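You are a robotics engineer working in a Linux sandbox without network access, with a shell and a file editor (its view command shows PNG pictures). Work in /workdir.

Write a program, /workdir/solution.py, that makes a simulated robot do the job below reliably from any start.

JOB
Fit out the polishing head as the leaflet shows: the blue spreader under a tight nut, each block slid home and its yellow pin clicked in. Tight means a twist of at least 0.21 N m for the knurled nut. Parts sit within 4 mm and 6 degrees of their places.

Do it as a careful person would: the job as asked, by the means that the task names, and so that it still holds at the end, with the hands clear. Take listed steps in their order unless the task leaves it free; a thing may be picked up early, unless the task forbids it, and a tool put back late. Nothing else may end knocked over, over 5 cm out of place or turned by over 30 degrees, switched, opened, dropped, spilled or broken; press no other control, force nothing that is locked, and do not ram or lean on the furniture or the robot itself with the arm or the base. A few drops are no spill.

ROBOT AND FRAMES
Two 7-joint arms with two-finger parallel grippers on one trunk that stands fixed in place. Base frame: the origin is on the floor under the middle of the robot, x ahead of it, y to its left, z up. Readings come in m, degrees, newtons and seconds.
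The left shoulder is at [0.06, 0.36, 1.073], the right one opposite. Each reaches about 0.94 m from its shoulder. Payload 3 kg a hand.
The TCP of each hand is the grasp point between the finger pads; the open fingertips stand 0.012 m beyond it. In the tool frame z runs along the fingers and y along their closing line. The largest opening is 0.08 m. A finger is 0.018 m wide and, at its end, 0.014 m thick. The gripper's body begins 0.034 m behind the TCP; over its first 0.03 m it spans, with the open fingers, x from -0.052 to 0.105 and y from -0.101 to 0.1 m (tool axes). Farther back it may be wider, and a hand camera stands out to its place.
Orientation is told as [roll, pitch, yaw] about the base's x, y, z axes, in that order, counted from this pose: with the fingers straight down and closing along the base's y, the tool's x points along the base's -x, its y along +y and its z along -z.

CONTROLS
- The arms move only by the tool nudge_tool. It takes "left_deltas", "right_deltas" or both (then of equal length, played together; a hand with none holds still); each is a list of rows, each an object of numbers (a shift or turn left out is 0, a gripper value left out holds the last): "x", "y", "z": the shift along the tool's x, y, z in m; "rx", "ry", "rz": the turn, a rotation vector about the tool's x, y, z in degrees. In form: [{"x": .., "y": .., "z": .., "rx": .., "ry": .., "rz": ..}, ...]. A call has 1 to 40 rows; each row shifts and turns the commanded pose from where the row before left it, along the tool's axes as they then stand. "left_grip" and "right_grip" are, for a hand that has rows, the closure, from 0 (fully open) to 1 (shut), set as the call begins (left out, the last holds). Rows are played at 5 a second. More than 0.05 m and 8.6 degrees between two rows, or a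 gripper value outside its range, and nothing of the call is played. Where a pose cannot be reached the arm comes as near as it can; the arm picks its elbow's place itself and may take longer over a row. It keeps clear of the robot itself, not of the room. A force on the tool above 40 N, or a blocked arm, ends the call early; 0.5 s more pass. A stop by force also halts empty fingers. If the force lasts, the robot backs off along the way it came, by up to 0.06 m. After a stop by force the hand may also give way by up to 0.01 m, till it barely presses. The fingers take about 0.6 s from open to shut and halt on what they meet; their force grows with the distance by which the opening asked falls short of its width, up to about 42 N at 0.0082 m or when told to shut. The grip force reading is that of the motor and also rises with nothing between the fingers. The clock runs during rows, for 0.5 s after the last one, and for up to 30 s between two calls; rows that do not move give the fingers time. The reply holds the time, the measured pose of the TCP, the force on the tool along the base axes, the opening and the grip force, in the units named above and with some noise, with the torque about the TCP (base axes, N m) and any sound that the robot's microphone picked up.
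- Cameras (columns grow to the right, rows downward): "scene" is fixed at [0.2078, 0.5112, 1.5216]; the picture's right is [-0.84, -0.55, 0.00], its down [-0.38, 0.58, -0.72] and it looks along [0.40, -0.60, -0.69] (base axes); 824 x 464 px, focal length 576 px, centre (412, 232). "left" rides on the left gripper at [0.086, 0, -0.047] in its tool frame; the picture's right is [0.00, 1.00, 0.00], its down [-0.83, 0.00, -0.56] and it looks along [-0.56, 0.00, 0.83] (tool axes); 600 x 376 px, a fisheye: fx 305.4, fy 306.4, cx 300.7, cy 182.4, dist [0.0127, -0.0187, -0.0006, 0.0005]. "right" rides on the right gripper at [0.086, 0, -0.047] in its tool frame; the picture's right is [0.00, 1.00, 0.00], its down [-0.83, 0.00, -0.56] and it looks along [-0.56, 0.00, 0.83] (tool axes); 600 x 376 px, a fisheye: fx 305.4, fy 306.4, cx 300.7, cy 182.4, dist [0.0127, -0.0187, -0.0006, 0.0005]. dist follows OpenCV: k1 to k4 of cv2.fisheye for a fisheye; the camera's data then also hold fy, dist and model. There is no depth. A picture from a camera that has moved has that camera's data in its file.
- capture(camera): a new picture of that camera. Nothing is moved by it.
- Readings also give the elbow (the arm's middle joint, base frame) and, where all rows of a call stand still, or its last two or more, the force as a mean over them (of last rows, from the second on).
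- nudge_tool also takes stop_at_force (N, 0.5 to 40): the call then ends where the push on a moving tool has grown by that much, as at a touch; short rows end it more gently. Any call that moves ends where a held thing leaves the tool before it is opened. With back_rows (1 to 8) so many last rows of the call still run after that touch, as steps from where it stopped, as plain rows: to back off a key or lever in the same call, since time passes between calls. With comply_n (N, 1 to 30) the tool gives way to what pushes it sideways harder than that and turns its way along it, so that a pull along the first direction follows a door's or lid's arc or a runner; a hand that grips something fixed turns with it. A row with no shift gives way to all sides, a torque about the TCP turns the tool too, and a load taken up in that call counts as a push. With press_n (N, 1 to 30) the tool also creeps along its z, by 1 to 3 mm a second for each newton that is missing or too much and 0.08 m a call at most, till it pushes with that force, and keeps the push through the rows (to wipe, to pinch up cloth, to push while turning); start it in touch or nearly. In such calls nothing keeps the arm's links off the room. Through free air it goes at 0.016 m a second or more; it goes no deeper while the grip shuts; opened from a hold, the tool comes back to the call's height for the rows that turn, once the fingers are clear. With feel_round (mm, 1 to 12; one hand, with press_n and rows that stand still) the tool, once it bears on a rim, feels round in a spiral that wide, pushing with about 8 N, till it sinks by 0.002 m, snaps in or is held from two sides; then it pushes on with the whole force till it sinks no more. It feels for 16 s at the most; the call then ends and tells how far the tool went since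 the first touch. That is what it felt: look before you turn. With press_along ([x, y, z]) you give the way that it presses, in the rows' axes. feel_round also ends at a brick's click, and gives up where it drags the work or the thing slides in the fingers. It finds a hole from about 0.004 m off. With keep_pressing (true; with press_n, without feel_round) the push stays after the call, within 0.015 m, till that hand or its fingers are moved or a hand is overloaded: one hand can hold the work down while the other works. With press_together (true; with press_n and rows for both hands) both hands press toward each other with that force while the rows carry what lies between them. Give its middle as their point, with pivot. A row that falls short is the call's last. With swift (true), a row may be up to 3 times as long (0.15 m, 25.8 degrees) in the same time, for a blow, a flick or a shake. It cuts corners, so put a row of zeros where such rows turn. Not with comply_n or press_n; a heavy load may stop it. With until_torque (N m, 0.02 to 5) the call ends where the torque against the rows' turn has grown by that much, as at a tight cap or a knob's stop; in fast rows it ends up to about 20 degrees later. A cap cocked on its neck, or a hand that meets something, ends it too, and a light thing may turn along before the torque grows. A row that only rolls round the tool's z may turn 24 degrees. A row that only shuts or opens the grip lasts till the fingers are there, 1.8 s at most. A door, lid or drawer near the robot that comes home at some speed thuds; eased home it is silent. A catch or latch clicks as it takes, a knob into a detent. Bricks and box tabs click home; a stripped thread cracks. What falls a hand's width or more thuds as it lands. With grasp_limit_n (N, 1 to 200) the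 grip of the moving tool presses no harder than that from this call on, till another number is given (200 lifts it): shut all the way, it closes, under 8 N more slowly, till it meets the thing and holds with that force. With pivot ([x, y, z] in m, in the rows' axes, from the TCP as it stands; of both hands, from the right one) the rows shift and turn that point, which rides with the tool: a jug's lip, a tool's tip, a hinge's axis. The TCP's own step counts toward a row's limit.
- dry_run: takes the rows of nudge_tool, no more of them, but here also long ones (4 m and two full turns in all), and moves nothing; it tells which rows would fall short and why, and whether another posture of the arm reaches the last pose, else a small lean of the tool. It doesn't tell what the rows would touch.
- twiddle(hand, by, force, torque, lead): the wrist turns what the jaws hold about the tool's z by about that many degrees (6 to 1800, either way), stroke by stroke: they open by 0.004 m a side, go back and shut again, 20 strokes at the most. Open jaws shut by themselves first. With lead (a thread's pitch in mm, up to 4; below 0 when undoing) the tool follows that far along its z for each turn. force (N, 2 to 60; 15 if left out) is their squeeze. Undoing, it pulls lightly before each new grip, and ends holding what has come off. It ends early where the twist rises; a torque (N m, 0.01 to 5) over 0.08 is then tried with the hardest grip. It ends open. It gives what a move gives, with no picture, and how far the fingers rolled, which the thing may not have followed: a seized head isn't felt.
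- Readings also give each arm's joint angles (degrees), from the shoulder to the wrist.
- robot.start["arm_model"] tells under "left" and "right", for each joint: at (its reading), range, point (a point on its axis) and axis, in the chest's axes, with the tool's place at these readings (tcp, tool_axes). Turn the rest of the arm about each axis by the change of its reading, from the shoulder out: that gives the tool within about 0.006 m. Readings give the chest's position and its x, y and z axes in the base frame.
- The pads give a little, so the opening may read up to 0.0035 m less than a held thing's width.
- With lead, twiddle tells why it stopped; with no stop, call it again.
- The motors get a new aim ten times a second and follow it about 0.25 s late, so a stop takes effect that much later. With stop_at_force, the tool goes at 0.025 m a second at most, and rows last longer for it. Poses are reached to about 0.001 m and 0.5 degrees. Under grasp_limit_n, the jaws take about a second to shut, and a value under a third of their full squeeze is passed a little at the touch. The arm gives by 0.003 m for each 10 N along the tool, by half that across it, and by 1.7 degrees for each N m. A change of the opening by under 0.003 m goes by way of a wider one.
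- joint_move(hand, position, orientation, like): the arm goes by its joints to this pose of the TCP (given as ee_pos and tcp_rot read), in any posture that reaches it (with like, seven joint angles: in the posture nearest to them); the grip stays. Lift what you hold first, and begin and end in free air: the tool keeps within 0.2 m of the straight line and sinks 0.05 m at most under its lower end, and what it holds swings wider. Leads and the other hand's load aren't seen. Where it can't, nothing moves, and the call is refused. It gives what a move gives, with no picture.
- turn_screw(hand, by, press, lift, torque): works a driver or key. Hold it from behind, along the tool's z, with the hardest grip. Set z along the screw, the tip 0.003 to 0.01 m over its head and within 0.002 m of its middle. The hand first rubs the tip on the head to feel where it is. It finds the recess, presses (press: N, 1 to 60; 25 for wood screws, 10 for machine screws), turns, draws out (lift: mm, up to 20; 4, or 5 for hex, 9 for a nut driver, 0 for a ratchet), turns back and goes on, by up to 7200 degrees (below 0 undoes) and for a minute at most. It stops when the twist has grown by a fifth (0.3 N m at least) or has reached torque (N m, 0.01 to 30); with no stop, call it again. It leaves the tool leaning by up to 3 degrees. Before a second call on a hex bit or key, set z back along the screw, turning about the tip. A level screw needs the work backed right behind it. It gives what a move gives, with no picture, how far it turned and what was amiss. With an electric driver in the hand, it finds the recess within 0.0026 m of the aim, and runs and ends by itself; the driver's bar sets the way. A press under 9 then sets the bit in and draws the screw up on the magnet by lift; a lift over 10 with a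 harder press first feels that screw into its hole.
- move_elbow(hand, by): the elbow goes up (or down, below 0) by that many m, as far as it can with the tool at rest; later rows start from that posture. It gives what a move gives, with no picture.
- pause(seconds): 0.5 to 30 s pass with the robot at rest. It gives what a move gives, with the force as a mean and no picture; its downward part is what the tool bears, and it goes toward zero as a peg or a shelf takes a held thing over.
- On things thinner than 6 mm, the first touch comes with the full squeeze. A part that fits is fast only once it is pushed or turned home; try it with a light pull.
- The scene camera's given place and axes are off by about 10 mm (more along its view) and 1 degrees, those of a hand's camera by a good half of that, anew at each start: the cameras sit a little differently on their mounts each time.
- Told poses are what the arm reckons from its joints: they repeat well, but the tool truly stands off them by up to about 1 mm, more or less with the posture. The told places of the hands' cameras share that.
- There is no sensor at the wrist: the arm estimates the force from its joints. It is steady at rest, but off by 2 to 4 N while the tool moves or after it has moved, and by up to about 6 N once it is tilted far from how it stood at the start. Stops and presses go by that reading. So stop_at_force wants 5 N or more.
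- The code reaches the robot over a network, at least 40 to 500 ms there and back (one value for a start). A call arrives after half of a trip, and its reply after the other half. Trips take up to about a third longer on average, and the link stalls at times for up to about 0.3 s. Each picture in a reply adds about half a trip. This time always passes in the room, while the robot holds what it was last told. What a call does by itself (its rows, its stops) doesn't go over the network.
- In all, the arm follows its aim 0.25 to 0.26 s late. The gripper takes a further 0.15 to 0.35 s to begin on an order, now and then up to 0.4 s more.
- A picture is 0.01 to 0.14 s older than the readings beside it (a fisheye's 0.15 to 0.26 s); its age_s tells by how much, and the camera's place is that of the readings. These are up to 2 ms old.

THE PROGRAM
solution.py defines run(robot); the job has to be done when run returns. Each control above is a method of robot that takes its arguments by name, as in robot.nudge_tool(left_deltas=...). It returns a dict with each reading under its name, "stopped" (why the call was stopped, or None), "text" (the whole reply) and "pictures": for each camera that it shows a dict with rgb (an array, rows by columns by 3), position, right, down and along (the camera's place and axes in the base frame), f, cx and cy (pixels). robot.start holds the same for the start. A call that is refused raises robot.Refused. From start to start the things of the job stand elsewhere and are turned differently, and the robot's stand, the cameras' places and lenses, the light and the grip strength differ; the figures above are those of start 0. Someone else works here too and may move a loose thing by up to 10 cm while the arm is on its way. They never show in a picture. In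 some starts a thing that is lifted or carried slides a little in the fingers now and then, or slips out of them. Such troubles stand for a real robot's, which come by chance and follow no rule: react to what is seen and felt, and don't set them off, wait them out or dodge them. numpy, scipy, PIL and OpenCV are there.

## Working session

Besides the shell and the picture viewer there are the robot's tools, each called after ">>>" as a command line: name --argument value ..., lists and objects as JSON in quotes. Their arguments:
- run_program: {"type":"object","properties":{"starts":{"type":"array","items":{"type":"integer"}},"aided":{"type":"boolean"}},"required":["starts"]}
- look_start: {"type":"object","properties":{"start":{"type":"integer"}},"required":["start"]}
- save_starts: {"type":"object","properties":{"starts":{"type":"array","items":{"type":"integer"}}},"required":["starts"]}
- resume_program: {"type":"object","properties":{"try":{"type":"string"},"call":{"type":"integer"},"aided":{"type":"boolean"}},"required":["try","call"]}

Start 0 reads:
time: 0.0
left_ee_pos: [0.4804, 0.0682, 1.0137]
left_tcp_rot: [0.1, 0.1, 0.1]
left_contact_force: [0.0, 0.0, 0.0]
left_torque: [0.0, 0.0, 0.0]
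left_grip_width: 0.08
left_grasp_force: 0.1
left_joint angles: [29.3, -2.1, 5.4, 130.1, 0.3, 52.2, 34.6]
left_elbow: [0.1178, 0.3191, 1.3919]
right_ee_pos: [0.5768, -0.3615, 1.0103]
right_tcp_rot: [0.0, 0.0, 0.0]
right_contact_force: [0.0, 0.0, 0.0]
right_torque: [0.0, 0.0, 0.0]
right_grip_width: 0.08
right_grasp_force: 0.0
right_joint angles: [0.2, -1.1, -0.4, 129.4, 0.0, 51.7, -0.2]
right_elbow: [0.1361, -0.3599, 1.3908]
chest position: [-0.0, 0.0, 1.0728]
chest axes: [[1.0, -0.0002, 0.0], [0.0002, 1.0, 0.0], [0.0, 0.0, 1.0]]
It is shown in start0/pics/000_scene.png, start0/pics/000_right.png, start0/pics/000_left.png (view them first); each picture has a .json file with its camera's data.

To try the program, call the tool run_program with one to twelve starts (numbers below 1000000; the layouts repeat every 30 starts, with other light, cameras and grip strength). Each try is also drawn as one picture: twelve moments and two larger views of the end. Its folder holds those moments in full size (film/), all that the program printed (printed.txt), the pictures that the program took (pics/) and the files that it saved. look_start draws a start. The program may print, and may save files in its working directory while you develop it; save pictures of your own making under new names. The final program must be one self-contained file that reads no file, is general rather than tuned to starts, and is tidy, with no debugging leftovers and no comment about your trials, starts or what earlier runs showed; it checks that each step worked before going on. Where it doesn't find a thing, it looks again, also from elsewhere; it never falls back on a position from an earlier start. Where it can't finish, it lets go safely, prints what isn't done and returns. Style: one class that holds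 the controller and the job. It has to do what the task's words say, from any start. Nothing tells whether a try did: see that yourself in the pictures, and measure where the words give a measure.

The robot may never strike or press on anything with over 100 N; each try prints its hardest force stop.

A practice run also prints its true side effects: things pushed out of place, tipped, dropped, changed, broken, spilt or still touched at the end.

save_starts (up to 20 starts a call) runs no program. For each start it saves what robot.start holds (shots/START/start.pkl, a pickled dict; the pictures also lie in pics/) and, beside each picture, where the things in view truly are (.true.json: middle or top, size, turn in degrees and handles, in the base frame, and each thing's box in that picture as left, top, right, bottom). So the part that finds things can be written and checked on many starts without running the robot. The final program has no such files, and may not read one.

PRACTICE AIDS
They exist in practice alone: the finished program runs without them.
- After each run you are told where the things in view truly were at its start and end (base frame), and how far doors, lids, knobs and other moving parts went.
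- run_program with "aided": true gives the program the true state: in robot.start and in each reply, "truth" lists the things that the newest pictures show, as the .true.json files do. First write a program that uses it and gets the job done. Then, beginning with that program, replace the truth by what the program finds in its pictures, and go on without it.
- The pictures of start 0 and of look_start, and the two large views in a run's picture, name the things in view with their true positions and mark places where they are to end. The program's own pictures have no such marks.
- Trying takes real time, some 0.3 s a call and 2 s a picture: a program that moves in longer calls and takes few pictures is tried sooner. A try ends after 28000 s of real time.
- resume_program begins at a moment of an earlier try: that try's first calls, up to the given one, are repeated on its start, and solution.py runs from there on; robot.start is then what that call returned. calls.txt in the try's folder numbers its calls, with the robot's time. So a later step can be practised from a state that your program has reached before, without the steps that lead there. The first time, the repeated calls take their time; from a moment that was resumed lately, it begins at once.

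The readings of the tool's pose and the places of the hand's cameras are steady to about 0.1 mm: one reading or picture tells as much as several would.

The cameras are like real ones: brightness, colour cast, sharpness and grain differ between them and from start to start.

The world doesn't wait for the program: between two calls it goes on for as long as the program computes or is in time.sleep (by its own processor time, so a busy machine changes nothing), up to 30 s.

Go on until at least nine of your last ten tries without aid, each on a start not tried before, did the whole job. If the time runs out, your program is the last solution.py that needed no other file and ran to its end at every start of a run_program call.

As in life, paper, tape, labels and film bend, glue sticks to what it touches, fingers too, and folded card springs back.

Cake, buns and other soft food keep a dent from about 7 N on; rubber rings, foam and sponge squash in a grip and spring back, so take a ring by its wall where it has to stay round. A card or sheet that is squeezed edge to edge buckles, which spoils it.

```bash
cd /workdir; ls -laR . | head -50; cat start0/pics/*.json; nproc; free -g; python3 -V
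```

```text
.:
total 16
drwxr-xr-x  4 agent agent 4096 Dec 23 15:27 .
drwxr-xr-x 22 root  root  4096 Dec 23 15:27 ..
drwxr-xr-x  2 agent agent 4096 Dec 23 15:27 pics
drwxr-xr-x  3 agent agent 4096 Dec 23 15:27 start0

./pics:
total 8
drwxr-xr-x 2 agent agent 4096 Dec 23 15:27 .
drwxr-xr-x 4 agent agent 4096 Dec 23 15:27 ..

./start0:
total 12
drwxr-xr-x 3 agent agent 4096 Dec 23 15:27 .
drwxr-xr-x 4 agent agent 4096 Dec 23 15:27 ..
drwxr-xr-x 2 agent agent 4096 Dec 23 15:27 pics

./start0/pics:
total 1208
drwxr-xr-x 2 agent agent   4096 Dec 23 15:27 .
drwxr-xr-x 3 agent agent   4096 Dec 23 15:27 ..
-rw-r--r-- 1 agent agent    267 Jan  1  1970 000_left.json
-rw-r--r-- 1 agent agent 285362 Jan  1  1970 000_left.png
-rw-r--r-- 1 agent agent    269 Jan  1  1970 000_right.json
-rw-r--r-- 1 agent agent 301623 Jan  1  1970 000_right.png
-rw-r--r-- 1 agent agent    195 Jan  1  1970 000_scene.json
-rw-r--r-- 1 agent agent 624893 Jan  1  1970 000_scene.png
{"position": [0.394, 0.068, 1.0609], "right": [-0.0023, 1.0, 0.0015], "down": [0.828, 0.001, 0.5606], "along": [0.5606, 0.0026, -0.828], "f": 305.4, "cx": 300.7, "cy": 182.4, "fy": 306.4, "dist": [0.0127, -0.0187, -0.0006, 0.0005], "model": "fisheye", "age_s": 0.229}{"position": [0.4903, -0.3611, 1.0575], "right": [-0.001, 1.0, 0.0008], "down": [0.8265, 0.0004, 0.563], "along": [0.563, 0.0012, -0.8265], "f": 305.4, "cx": 300.7, "cy": 182.4, "fy": 306.4, "dist": [0.0127, -0.0187, -0.0006, 0.0005], "model": "fisheye", "age_s": 0.21}{"position": [0.2078, 0.5112, 1.5216], "right": [-0.8362, -0.5484, 0.0], "down": [-0.38, 0.5795, -0.7209], "along": [0.3954, -0.6029, -0.693], "f": 575.9, "cx": 412.0, "cy": 232.0, "age_s": 0.05}2
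               total        used        free      shared  buff/cache   available
Mem:               3           0           3           0           0           3
Swap:              0           0           0
Python 3.13.15
```

View /workdir/start0/pics/000_scene.png

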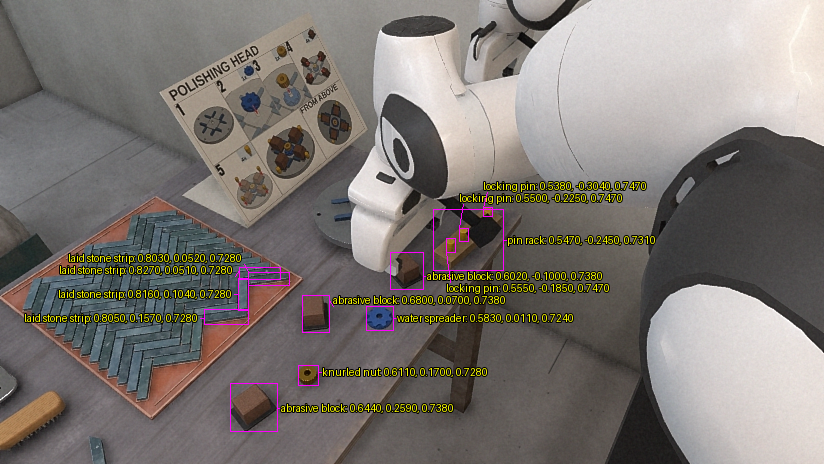

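View /workdir/start0/pics/000_right.png

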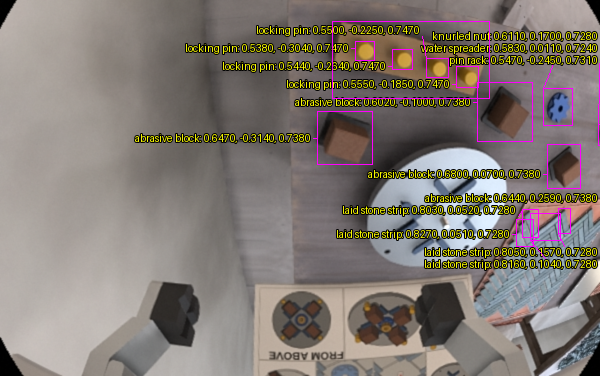

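View /workdir/start0/pics/000_left.png

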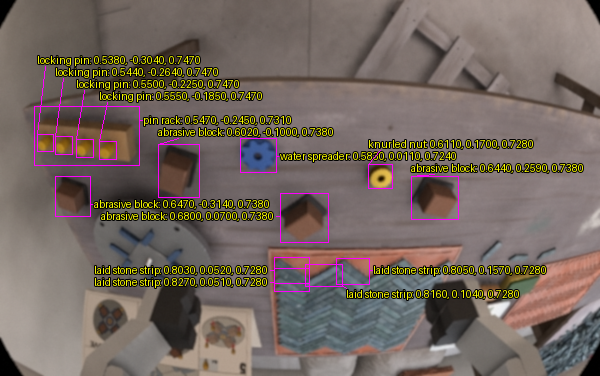

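>>> save_starts --starts '[0,1,2,3,4,5,6,7,8,9,10,11,12,13,14,15,16,17,18,19]'

```text
shots/0: start.pkl, pics/000_scene.true.json, pics/000_right.true.json, pics/000_left.true.json
shots/1: start.pkl, pics/000_scene.true.json, pics/000_right.true.json, pics/000_left.true.json
shots/2: start.pkl, pics/000_scene.true.json, pics/000_right.true.json, pics/000_left.true.json
shots/3: start.pkl, pics/000_scene.true.json, pics/000_right.true.json, pics/000_left.true.json
shots/4: start.pkl, pics/000_scene.true.json, pics/000_right.true.json, pics/000_left.true.json
shots/5: start.pkl, pics/000_scene.true.json, pics/000_right.true.json, pics/000_left.true.json
shots/6: start.pkl, pics/000_scene.true.json, pics/000_right.true.json, pics/000_left.true.json
shots/7: start.pkl, pics/000_scene.true.json, pics/000_right.true.json, pics/000_left.true.json
shots/8: start.pkl, pics/000_scene.true.json, pics/000_right.true.json, pics/000_left.true.json
shots/9: start.pkl, pics/000_scene.true.json, pics/000_right.true.json, pics/000_left.true.json
shots/10: start.pkl, pics/000_scene.true.json, pics/000_right.true.json, pics/000_left.true.json
shots/11: start.pkl, pics/000_scene.true.json, pics/000_right.true.json, pics/000_left.true.json
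shots/12: start.pkl, pics/000_scene.true.json, pics/000_right.true.json, pics/000_left.true.json
shots/13: start.pkl, pics/000_scene.true.json, pics/000_right.true.json, pics/000_left.true.json
shots/14: start.pkl, pics/000_scene.true.json, pics/000_right.true.json, pics/000_left.true.json
shots/15: start.pkl, pics/000_scene.true.json, pics/000_right.true.json, pics/000_left.true.json
shots/16: start.pkl, pics/000_scene.true.json, pics/000_right.true.json, pics/000_left.true.json
shots/17: start.pkl, pics/000_scene.true.json, pics/000_right.true.json, pics/000_left.true.json
shots/18: start.pkl, pics/000_scene.true.json, pics/000_right.true.json, pics/000_left.true.json
shots/19: start.pkl, pics/000_scene.true.json, pics/000_right.true.json, pics/000_left.true.json
```

```bash
cd /workdir; ls -R shots | head -40; python3 -c "import cv2, scipy, numpy, PIL; print(cv2.__version__, scipy.__version__, numpy.__version__, PIL.__version__)"; pip list 2>/dev/null
```

```text
shots:
0
1
10
11
12
13
14
15
16
17
18
19
2
3
4
5
6
7
8
9

shots/0:
pics
start.pkl

shots/0/pics:
000_left.json
000_left.png
000_left.true.json
000_right.json
000_right.png
000_right.true.json
000_scene.json
000_scene.png
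000_scene.true.json

shots/1:
pics
start.pkl
4.12.0 1.16.1 2.3.5 12.3.0
```

```bash
cd /workdir; cat shots/0/pics/000_left.true.json; echo; cat shots/0/pics/000_right.true.json; echo; cat shots/0/pics/000_scene.true.json; echo; python3 -c "
import pickle
d=pickle.load(open('shots/0/start.pkl','rb'))
for k,v in d.items():
    if k=='pictures':
        for c,p in v.items():
            print(c,{a:(b.shape if hasattr(b,'shape') else b) for a,b in p.items()})
    else: print(k,repr(v))
"
```

```text
{"time_s": 0.0, "things": [{"name": "water spreader", "centre": [0.583, 0.011, 0.724], "size": [0.046, 0.046, 0.009], "yaw": 8.0, "tilt": 0, "foot_top_z": [0.72, 0.729], "box": [240, 138, 276, 172]}, {"name": "abrasive block", "centre": [0.647, -0.314, 0.738], "size": [0.056, 0.046, 0.036], "yaw": -108.0, "tilt": 0, "foot_top_z": [0.72, 0.756], "box": [55, 176, 90, 216]}, {"name": "abrasive block", "centre": [0.602, -0.1, 0.738], "size": [0.056, 0.046, 0.036], "yaw": 158.0, "tilt": 0, "foot_top_z": [0.72, 0.756], "box": [158, 144, 199, 197]}, {"name": "abrasive block", "centre": [0.644, 0.259, 0.738], "size": [0.056, 0.046, 0.036], "yaw": -104.0, "tilt": 0, "foot_top_z": [0.72, 0.756], "box": [411, 176, 458, 219]}, {"name": "abrasive block", "centre": [0.68, 0.07, 0.738], "size": [0.056, 0.046, 0.036], "yaw": -49.0, "tilt": 0, "foot_top_z": [0.72, 0.756], "box": [280, 193, 328, 242]}, {"name": "knurled nut", "centre": [0.611, 0.17, 0.728], "size": [0.03, 0.03, 0.016], "yaw": -10.0, "tilt": 0, "foot_top_z": [0.72, 0.736], "box": [368, 164, 392, 188]}, {"name": "locking pin", "centre": [0.555, -0.185, 0.747], "size": [0.016, 0.016, 0.036], "yaw": -98.0, "tilt": 0, "foot_top_z": [0.729, 0.765], "box": [99, 141, 116, 159]}, {"name": "locking pin", "centre": [0.55, -0.225, 0.747], "size":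 [0.016, 0.016, 0.036], "yaw": -98.0, "tilt": 0, "foot_top_z": [0.729, 0.765], "box": [76, 139, 93, 157]}, {"name": "locking pin", "centre": [0.544, -0.264, 0.747], "size": [0.016, 0.016, 0.036], "yaw": -98.0, "tilt": 0, "foot_top_z": [0.729, 0.765], "box": [55, 136, 72, 154]}, {"name": "locking pin", "centre": [0.538, -0.304, 0.747], "size": [0.016, 0.016, 0.036], "yaw": -98.0, "tilt": 0, "foot_top_z": [0.729, 0.765], "box": [37, 134, 53, 151]}, {"name": "pin rack", "centre": [0.547, -0.245, 0.731], "size": [0.17, 0.044, 0.022], "yaw": -98.0, "tilt": 0, "foot_top_z": [0.72, 0.742], "box": [34, 106, 139, 165]}, {"name": "laid stone strip", "centre": [0.803, 0.052, 0.728], "size": [0.072, 0.014, 0.008], "yaw": 44.0, "tilt": 0, "foot_top_z": [0.724, 0.732], "box": [274, 257, 309, 283]}, {"name": "laid stone strip", "centre": [0.805, 0.157, 0.728], "size": [0.072, 0.014, 0.008], "yaw": 44.0, "tilt": 0, "foot_top_z": [0.724, 0.732], "box": [336, 258, 369, 284]}, {"name": "laid stone strip", "centre": [0.816, 0.104, 0.728], "size": [0.072, 0.014, 0.008], "yaw": -46.0, "tilt": 0, "foot_top_z": [0.724, 0.732], "box": [305, 264, 342, 286]}, {"name": "laid stone strip", "centre": [0.827, 0.051, 0.728], "size": [0.072, 0.014, 0.008], "yaw": 44.0, "tilt": 0, "foot_top_z": [0.724, 0.732], "box": [274, 268, 309, 291]}]}
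{"time_s": 0.0, "things": [{"name": "water spreader", "centre": [0.583, 0.011, 0.724], "size": [0.046, 0.046, 0.009], "yaw": 8.0, "tilt": 0, "foot_top_z": [0.72, 0.729], "box": [543, 88, 572, 125]}, {"name": "abrasive block", "centre": [0.647, -0.314, 0.738], "size": [0.056, 0.046, 0.036], "yaw": -108.0, "tilt": 0, "foot_top_z": [0.72, 0.756], "box": [317, 111, 372, 164]}, {"name": "abrasive block", "centre": [0.602, -0.1, 0.738], "size": [0.056, 0.046, 0.036], "yaw": 158.0, "tilt": 0, "foot_top_z": [0.72, 0.756], "box": [477, 82, 532, 141]}, {"name": "abrasive block", "centre": [0.644, 0.259, 0.738], "size": [0.056, 0.046, 0.036], "yaw": -104.0, "tilt": 0, "foot_top_z": [0.72, 0.756], "box": [607, 136, 634, 170]}, {"name": "abrasive block", "centre": [0.68, 0.07, 0.738], "size": [0.056, 0.046, 0.036], "yaw": -49.0, "tilt": 0, "foot_top_z": [0.72, 0.756], "box": [547, 144, 580, 188]}, {"name": "knurled nut", "centre": [0.611, 0.17, 0.728], "size": [0.03, 0.03, 0.016], "yaw": -10.0, "tilt": 0, "foot_top_z": [0.72, 0.736], "box": [598, 124, 614, 145]}, {"name": "locking pin", "centre": [0.555, -0.185, 0.747], "size": [0.016, 0.016, 0.036], "yaw": -98.0, "tilt": 0, "foot_top_z": [0.729, 0.765], "box": [456, 66, 478, 87]}, {"name": "locking pin", "centre": [0.55, -0.225, 0.747], "size": [0.016, 0.016, 0.036], "yaw": -98.0, "tilt": 0, "foot_top_z": [0.729, 0.765], "box": [426, 58, 448, 77]}, {"name": "locking pin", "centre": [0.544, -0.264, 0.747], "size": [0.016, 0.016, 0.036], "yaw": -98.0, "tilt": 0, "foot_top_z": [0.729, 0.765], "box": [392, 49, 412, 69]}, {"name": "locking pin", "centre": [0.538, -0.304, 0.747], "size": [0.016, 0.016, 0.036], "yaw": -98.0, "tilt": 0, "foot_top_z": [0.729, 0.765], "box": [355, 41, 374, 60]}, {"name": "pin rack", "centre": [0.547, -0.245,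 0.731], "size": [0.17, 0.044, 0.022], "yaw": -98.0, "tilt": 0, "foot_top_z": [0.72, 0.742], "box": [332, 21, 489, 98]}, {"name": "laid stone strip", "centre": [0.803, 0.052, 0.728], "size": [0.072, 0.014, 0.008], "yaw": 44.0, "tilt": 0, "foot_top_z": [0.724, 0.732], "box": [522, 209, 538, 237]}, {"name": "laid stone strip", "centre": [0.805, 0.157, 0.728], "size": [0.072, 0.014, 0.008], "yaw": 44.0, "tilt": 0, "foot_top_z": [0.724, 0.732], "box": [558, 208, 570, 233]}, {"name": "laid stone strip", "centre": [0.816, 0.104, 0.728], "size": [0.072, 0.014, 0.008], "yaw": -46.0, "tilt": 0, "foot_top_z": [0.724, 0.732], "box": [530, 213, 560, 240]}, {"name": "laid stone strip", "centre": [0.827, 0.051, 0.728], "size": [0.072, 0.014, 0.008], "yaw": 44.0, "tilt": 0, "foot_top_z": [0.724, 0.732], "box": [516, 219, 533, 246]}]}
{"time_s": 0.0, "things": [{"name": "water spreader", "centre": [0.583, 0.011, 0.724], "size": [0.046, 0.046, 0.009], "yaw": 8.0, "tilt": 0, "foot_top_z": [0.72, 0.729], "box": [366, 306, 393, 330]}, {"name": "abrasive block", "centre": [0.647, -0.314, 0.738], "size": [0.056, 0.046, 0.036], "yaw": -108.0, "tilt": 0, "foot_top_z": [0.72, 0.756]}, {"name": "abrasive block", "centre": [0.602, -0.1, 0.738], "size": [0.056, 0.046, 0.036], "yaw": 158.0, "tilt": 0, "foot_top_z": [0.72, 0.756], "box": [390, 252, 423, 289]}, {"name": "abrasive block", "centre": [0.644, 0.259, 0.738], "size": [0.056, 0.046, 0.036], "yaw": -104.0, "tilt": 0, "foot_top_z": [0.72, 0.756], "box": [230, 383, 277, 431]}, {"name": "abrasive block", "centre": [0.68, 0.07, 0.738], "size": [0.056, 0.046, 0.036], "yaw": -49.0, "tilt": 0, "foot_top_z": [0.72, 0.756], "box": [302, 295, 329, 332]}, {"name": "knurled nut", "centre": [0.611, 0.17, 0.728], "size": [0.03, 0.03, 0.016], "yaw": -10.0,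 "tilt": 0, "foot_top_z": [0.72, 0.736], "box": [298, 365, 318, 385]}, {"name": "locking pin", "centre": [0.555, -0.185, 0.747], "size": [0.016, 0.016, 0.036], "yaw": -98.0, "tilt": 0, "foot_top_z": [0.729, 0.765], "box": [446, 238, 455, 252]}, {"name": "locking pin", "centre": [0.55, -0.225, 0.747], "size": [0.016, 0.016, 0.036], "yaw": -98.0, "tilt": 0, "foot_top_z": [0.729, 0.765], "box": [459, 228, 468, 241]}, {"name": "locking pin", "centre": [0.544, -0.264, 0.747], "size": [0.016, 0.016, 0.036], "yaw": -98.0, "tilt": 0, "foot_top_z": [0.729, 0.765]}, {"name": "locking pin", "centre": [0.538, -0.304, 0.747], "size": [0.016, 0.016, 0.036], "yaw": -98.0, "tilt": 0, "foot_top_z": [0.729, 0.765], "box": [483, 207, 492, 216]}, {"name": "pin rack", "centre": [0.547, -0.245, 0.731], "size": [0.17, 0.044, 0.022], "yaw": -98.0, "tilt": 0, "foot_top_z": [0.72, 0.742], "box": [433, 209, 503, 270]}, {"name": "laid stone strip", "centre": [0.803, 0.052, 0.728], "size": [0.072, 0.014, 0.008], "yaw": 44.0, "tilt": 0, "foot_top_z": [0.724, 0.732], "box": [248, 272, 289, 285]}, {"name": "laid stone strip", "centre": [0.805, 0.157, 0.728], "size": [0.072, 0.014, 0.008], "yaw": 44.0, "tilt": 0, "foot_top_z": [0.724, 0.732], "box": [204, 309, 248, 324]}, {"name": "laid stone strip", "centre": [0.816, 0.104, 0.728], "size": [0.072, 0.014, 0.008], "yaw": -46.0, "tilt": 0, "foot_top_z": [0.724, 0.732], "box": [238, 278, 248, 310]}, {"name": "laid stone strip", "centre": [0.827, 0.051, 0.728], "size": [0.072, 0.014, 0.008], "yaw": 44.0, "tilt": 0, "foot_top_z": [0.724, 0.732], "box": [239, 267, 280, 279]}]}
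stopped None
text 'time: 0.0\nleft_ee_pos: [0.4804, 0.0682, 1.0137]\nleft_tcp_rot: [0.1, 0.1, 0.1]\nleft_contact_force: [0.0, 0.0, 0.0]\nleft_torque: [0.0, 0.0, 0.0]\nleft_grip_width: 0.08\nleft_grasp_force: 0.1\nleft_joint angles: [29.3, -2.1, 5.4, 130.1, 0.3, 52.2, 34.6]\nleft_elbow: [0.1178, 0.3191, 1.3919]\nright_ee_pos: [0.5768, -0.3615, 1.0103]\nright_tcp_rot: [0.0, 0.0, 0.0]\nright_contact_force: [0.0, 0.0, 0.0]\nright_torque: [0.0, 0.0, 0.0]\nright_grip_width: 0.08\nright_grasp_force: 0.0\nright_joint angles: [0.2, -1.1, -0.4, 129.4, 0.0, 51.7, -0.2]\nright_elbow: [0.1361, -0.3599, 1.3908]\nchest position: [-0.0, 0.0, 1.0728]\nchest axes: [[1.0, -0.0002, 0.0], [0.0002, 1.0, 0.0], [0.0, 0.0, 1.0]]'
time 0.0
left_ee_pos [0.4804, 0.0682, 1.0137]
left_tcp_rot [0.1, 0.1, 0.1]
left_contact_force [0.0, 0.0, 0.0]
left_torque [0.0, 0.0, 0.0]
left_grip_width 0.08
left_grasp_force 0.1
left_joint angles [29.3, -2.1, 5.4, 130.1, 0.3, 52.2, 34.6]
left_elbow [0.1178, 0.3191, 1.3919]
right_ee_pos [0.5768, -0.3615, 1.0103]
right_tcp_rot [0.0, 0.0, 0.0]
right_contact_force [0.0, 0.0, 0.0]
right_torque [0.0, 0.0, 0.0]
right_grip_width 0.08
right_grasp_force 0.0
right_joint angles [0.2, -1.1, -0.4, 129.4, 0.0, 51.7, -0.2]
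right_elbow [0.1361, -0.3599, 1.3908]
chest position [-0.0, 0.0, 1.0728]
chest axes [[1.0, -0.0002, 0.0], [0.0002, 1.0, 0.0], [0.0, 0.0, 1.0]]
scene {'position': (3,), 'right': (3,), 'down': (3,), 'along': (3,), 'f': 575.9, 'cx': 412.0, 'cy': 232.0, 'age_s': 0.05, 'rgb': (464, 824, 3)}
right {'position': (3,), 'right': (3,), 'down': (3,), 'along': (3,), 'f': 305.4, 'cx': 300.7, 'cy': 182.4, 'fy': 306.4, 'dist': (4,), 'model': 'fisheye', 'age_s': 0.21, 'rgb': (376, 600, 3)}
left {'position': (3,), 'right': (3,), 'down': (3,), 'along': (3,), 'f': 305.4, 'cx': 300.7, 'cy': 182.4, 'fy': 306.4, 'dist': (4,), 'model': 'fisheye', 'age_s': 0.229, 'rgb': (376, 600, 3)}
arm_model {'left': {'at': [29.3, -2.15, 5.43, 130.09, 0.3, 52.19, 34.62], 'range': [[-164.0, 164.0], [-99.0, 99.0], [-164.0, 164.0], [6.0, 174.0], [-164.0, 164.0], [-33.0, 179.0], [-209.0, 119.0]], 'point': [[0.06, 0.36, 0.0], [0.06, 0.36, 0.0], [0.0497, 0.3658, 0.3158], [0.1174, 0.3188, 0.3189], [0.4083, 0.1179, 0.1477], [0.4083, 0.1179, 0.1477], [0.4806, 0.0681, 0.0405]], 'axis': [[0.0, 0.0, -1.0], [0.4893, 0.8721, 0.0], [0.0326, -0.0183, -0.9993], [0.5696, 0.8219, 0.0035], [-0.6493, 0.4474, 0.615], [0.567, 0.8237, -0.0005], [0.0023, -0.0009, 1.0]], 'slides': [False, False, False, False, False, False, False], 'tcp': [0.4804, 0.0682, -0.0595], 'tool_axes': [[-1.0, -0.0013, 0.0023], [-0.0013, 1.0, 0.0009], [-0.0023, 0.0009, -1.0]]}, 'right': {'at': [0.23, -1.15, -0.39, 129.42, 0.0, 51.71, -0.16], 'range': [[-164.0, 164.0], [-99.0, 99.0], [-164.0, 164.0], [6.0, 174.0], [-164.0, 164.0], [-33.0, 179.0], [-209.0, 119.0]], 'point': [[0.06, -0.36, 0.0], [0.06, -0.36, 0.0], [0.0537, -0.36, 0.3159], [0.1362, -0.3602, 0.3176], [0.4887, -0.3612, 0.1445], [0.4887, -0.3612, 0.1445], [0.5768, -0.3614, 0.0375]], 'axis': [[0.0, 0.0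, 1.0], [-0.0041, 1.0, 0.0], [-0.02, -0.0001, 0.9998], [0.0027, 1.0, 0.0001], [0.785, -0.002, -0.6194], [0.0027, 1.0, 0.0001], [0.0003, 0.0001, -1.0]], 'slides': [False, False, False, False, False, False, False], 'tcp': [0.5768, -0.3614, -0.0625], 'tool_axes': [[-1.0, -0.0001, -0.0003], [-0.0001, 1.0, 0.0001], [0.0003, 0.0001, -1.0]]}}
```

```bash
cd /workdir; mkdir -p dev v; python3 -c "
from PIL import Image
im=Image.open('shots/0/pics/000_scene.png').crop((150,5,390,235)).resize((1200,1150),Image.LANCZOS); im.save('v/a.png')
ims=[Image.open(f'shots/{i}/pics/000_scene.png') for i in range(1,7)]
o=Image.new('RGB',(824*2,464*3))
for i,m in enumerate(ims): o.paste(m,((i%2)*824,(i//2)*464))
o.save('v/b.png')
"
```

```text
(no output)
```

View /workdir/v/a.png

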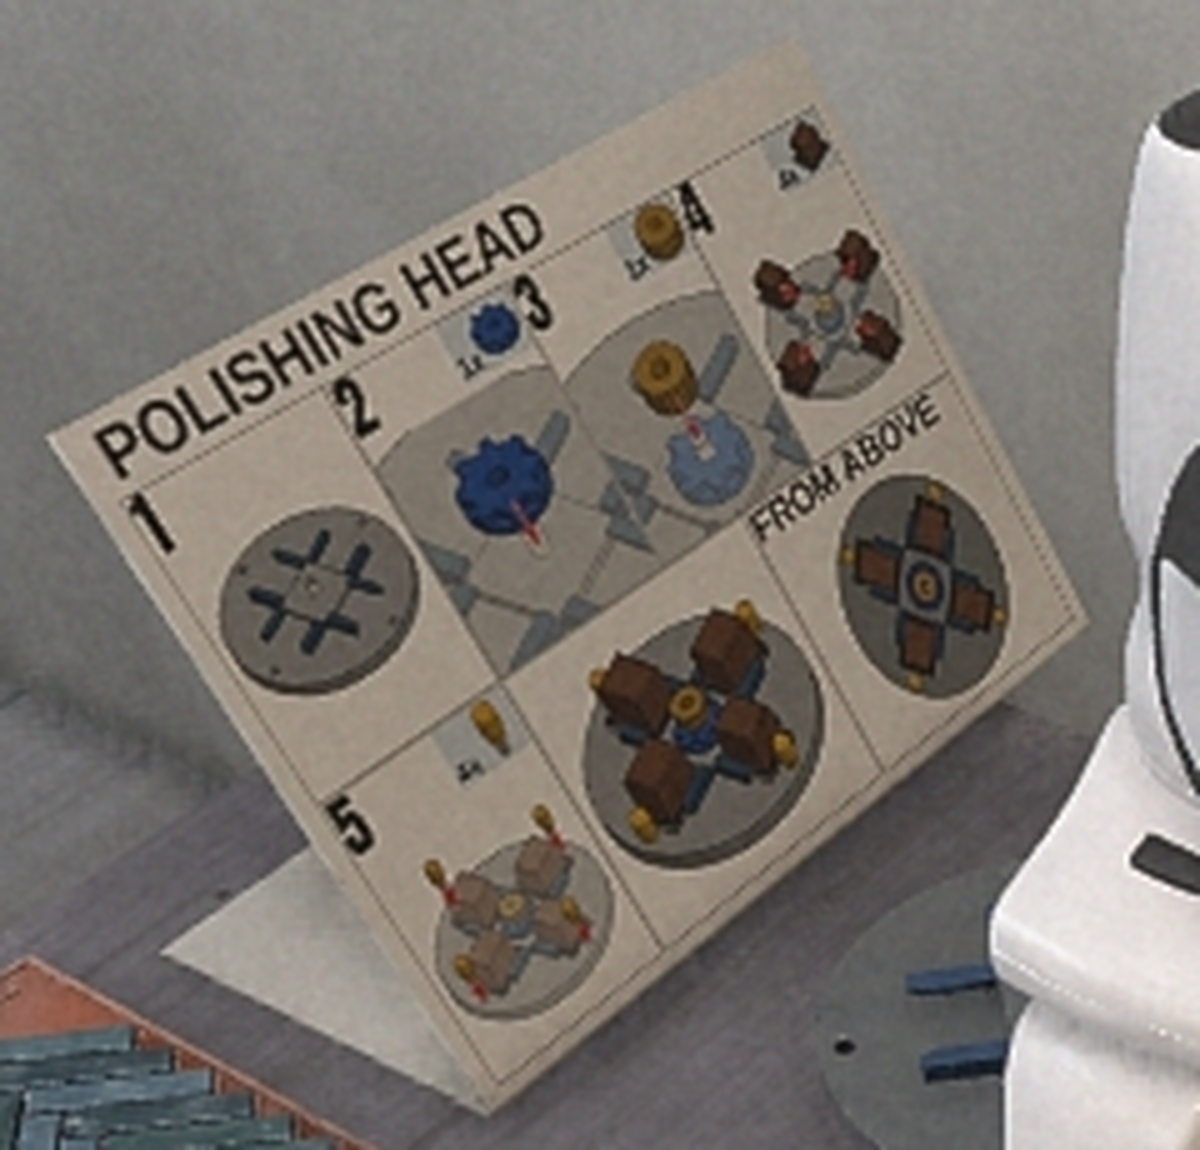

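View /workdir/v/b.png

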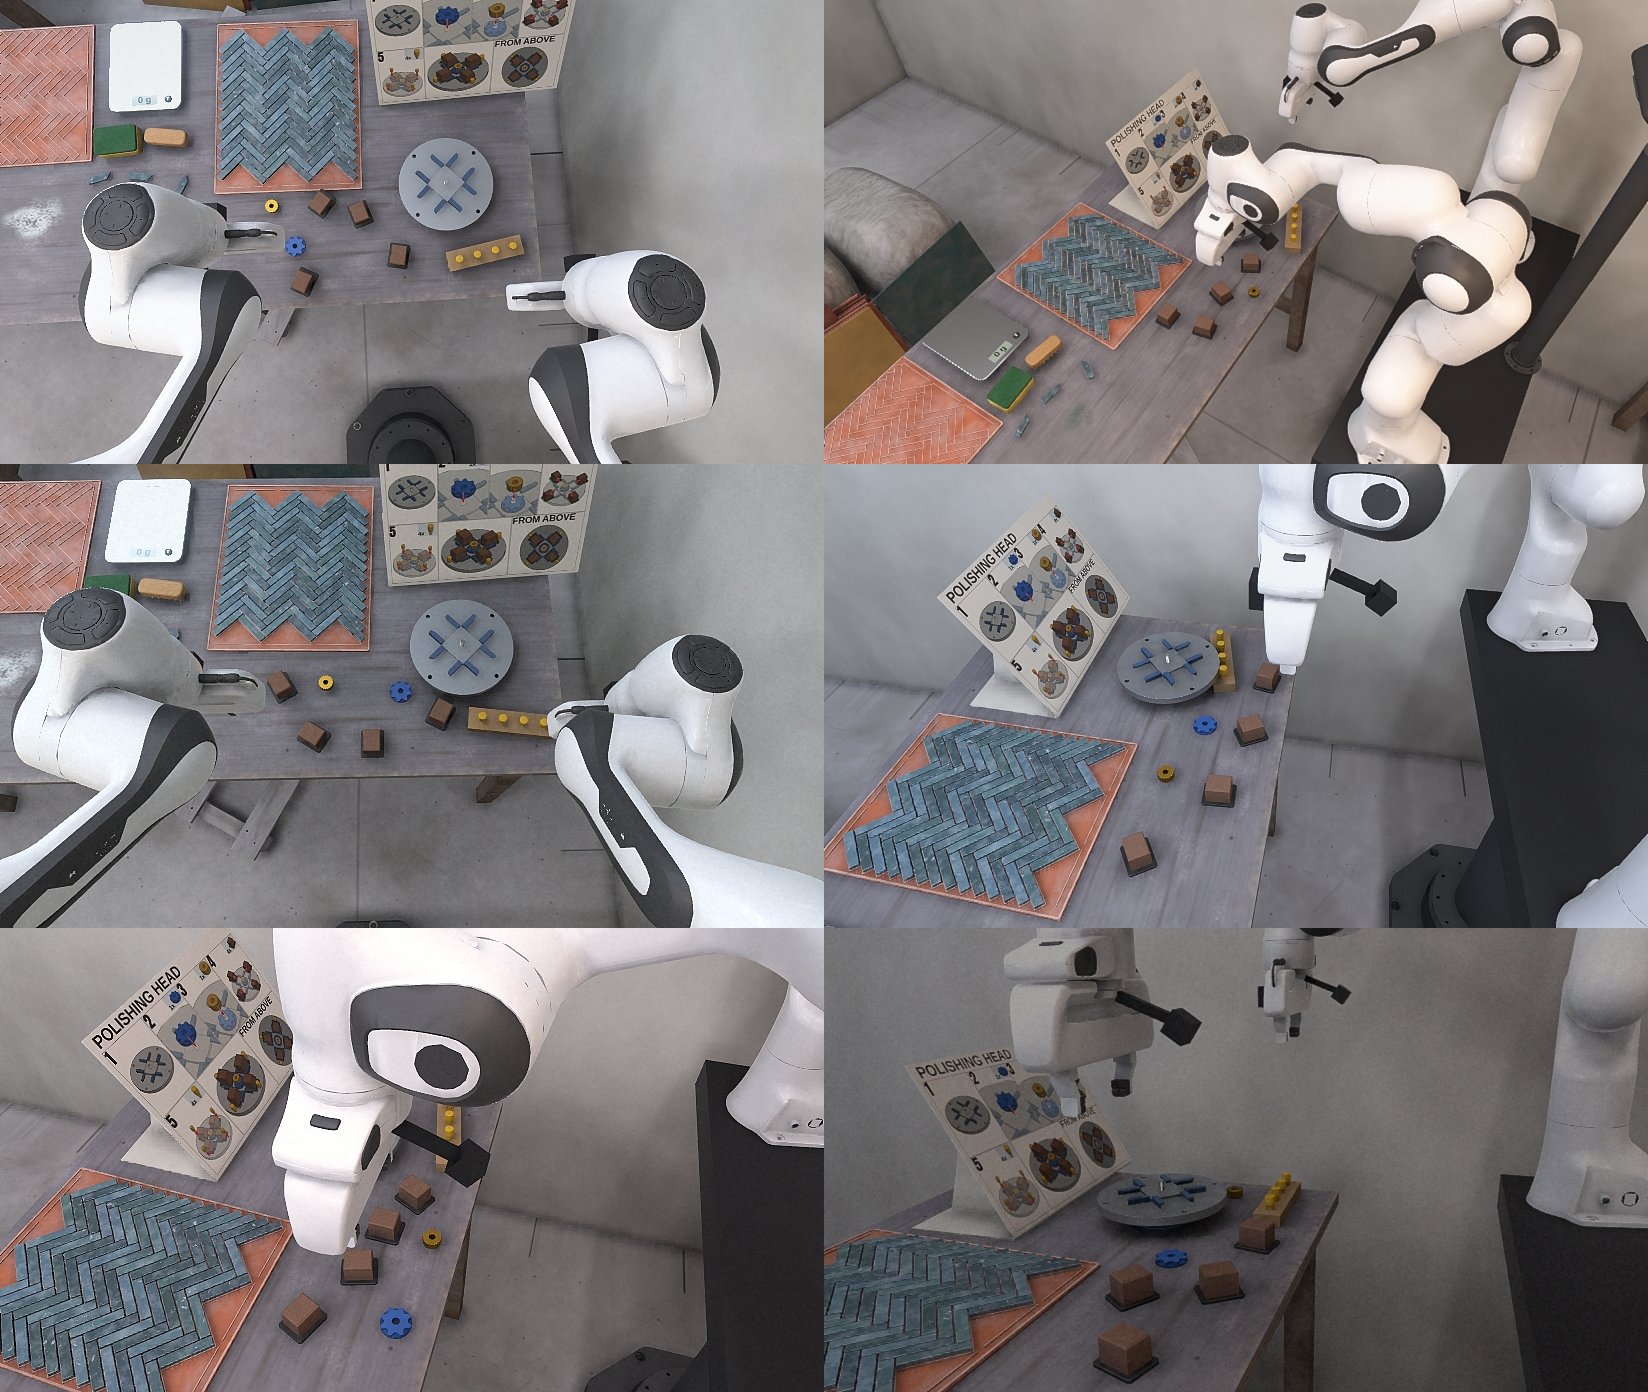

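>>> save_starts --starts '[20,21,22,23,24,25,26,27,28,29,30,31,32,33,34,35,36,37,38,39]'

```text
shots/20: start.pkl, pics/000_scene.true.json, pics/000_right.true.json, pics/000_left.true.json
shots/21: start.pkl, pics/000_scene.true.json, pics/000_right.true.json, pics/000_left.true.json
shots/22: start.pkl, pics/000_scene.true.json, pics/000_right.true.json, pics/000_left.true.json
shots/23: start.pkl, pics/000_scene.true.json, pics/000_right.true.json, pics/000_left.true.json
shots/24: start.pkl, pics/000_scene.true.json, pics/000_right.true.json, pics/000_left.true.json
shots/25: start.pkl, pics/000_scene.true.json, pics/000_right.true.json, pics/000_left.true.json
shots/26: start.pkl, pics/000_scene.true.json, pics/000_right.true.json, pics/000_left.true.json
shots/27: start.pkl, pics/000_scene.true.json, pics/000_right.true.json, pics/000_left.true.json
shots/28: start.pkl, pics/000_scene.true.json, pics/000_right.true.json, pics/000_left.true.json
shots/29: start.pkl, pics/000_scene.true.json, pics/000_right.true.json, pics/000_left.true.json
shots/30: start.pkl, pics/000_scene.true.json, pics/000_right.true.json, pics/000_left.true.json
shots/31: start.pkl, pics/000_scene.true.json, pics/000_right.true.json, pics/000_left.true.json
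shots/32: start.pkl, pics/000_scene.true.json, pics/000_right.true.json, pics/000_left.true.json
shots/33: start.pkl, pics/000_scene.true.json, pics/000_right.true.json, pics/000_left.true.json
shots/34: start.pkl, pics/000_scene.true.json, pics/000_right.true.json, pics/000_left.true.json
shots/35: start.pkl, pics/000_scene.true.json, pics/000_right.true.json, pics/000_left.true.json
shots/36: start.pkl, pics/000_scene.true.json, pics/000_right.true.json, pics/000_left.true.json
shots/37: start.pkl, pics/000_scene.true.json, pics/000_right.true.json, pics/000_left.true.json
shots/38: start.pkl, pics/000_scene.true.json, pics/000_right.true.json, pics/000_left.true.json
shots/39: start.pkl, pics/000_scene.true.json, pics/000_right.true.json, pics/000_left.true.json
```

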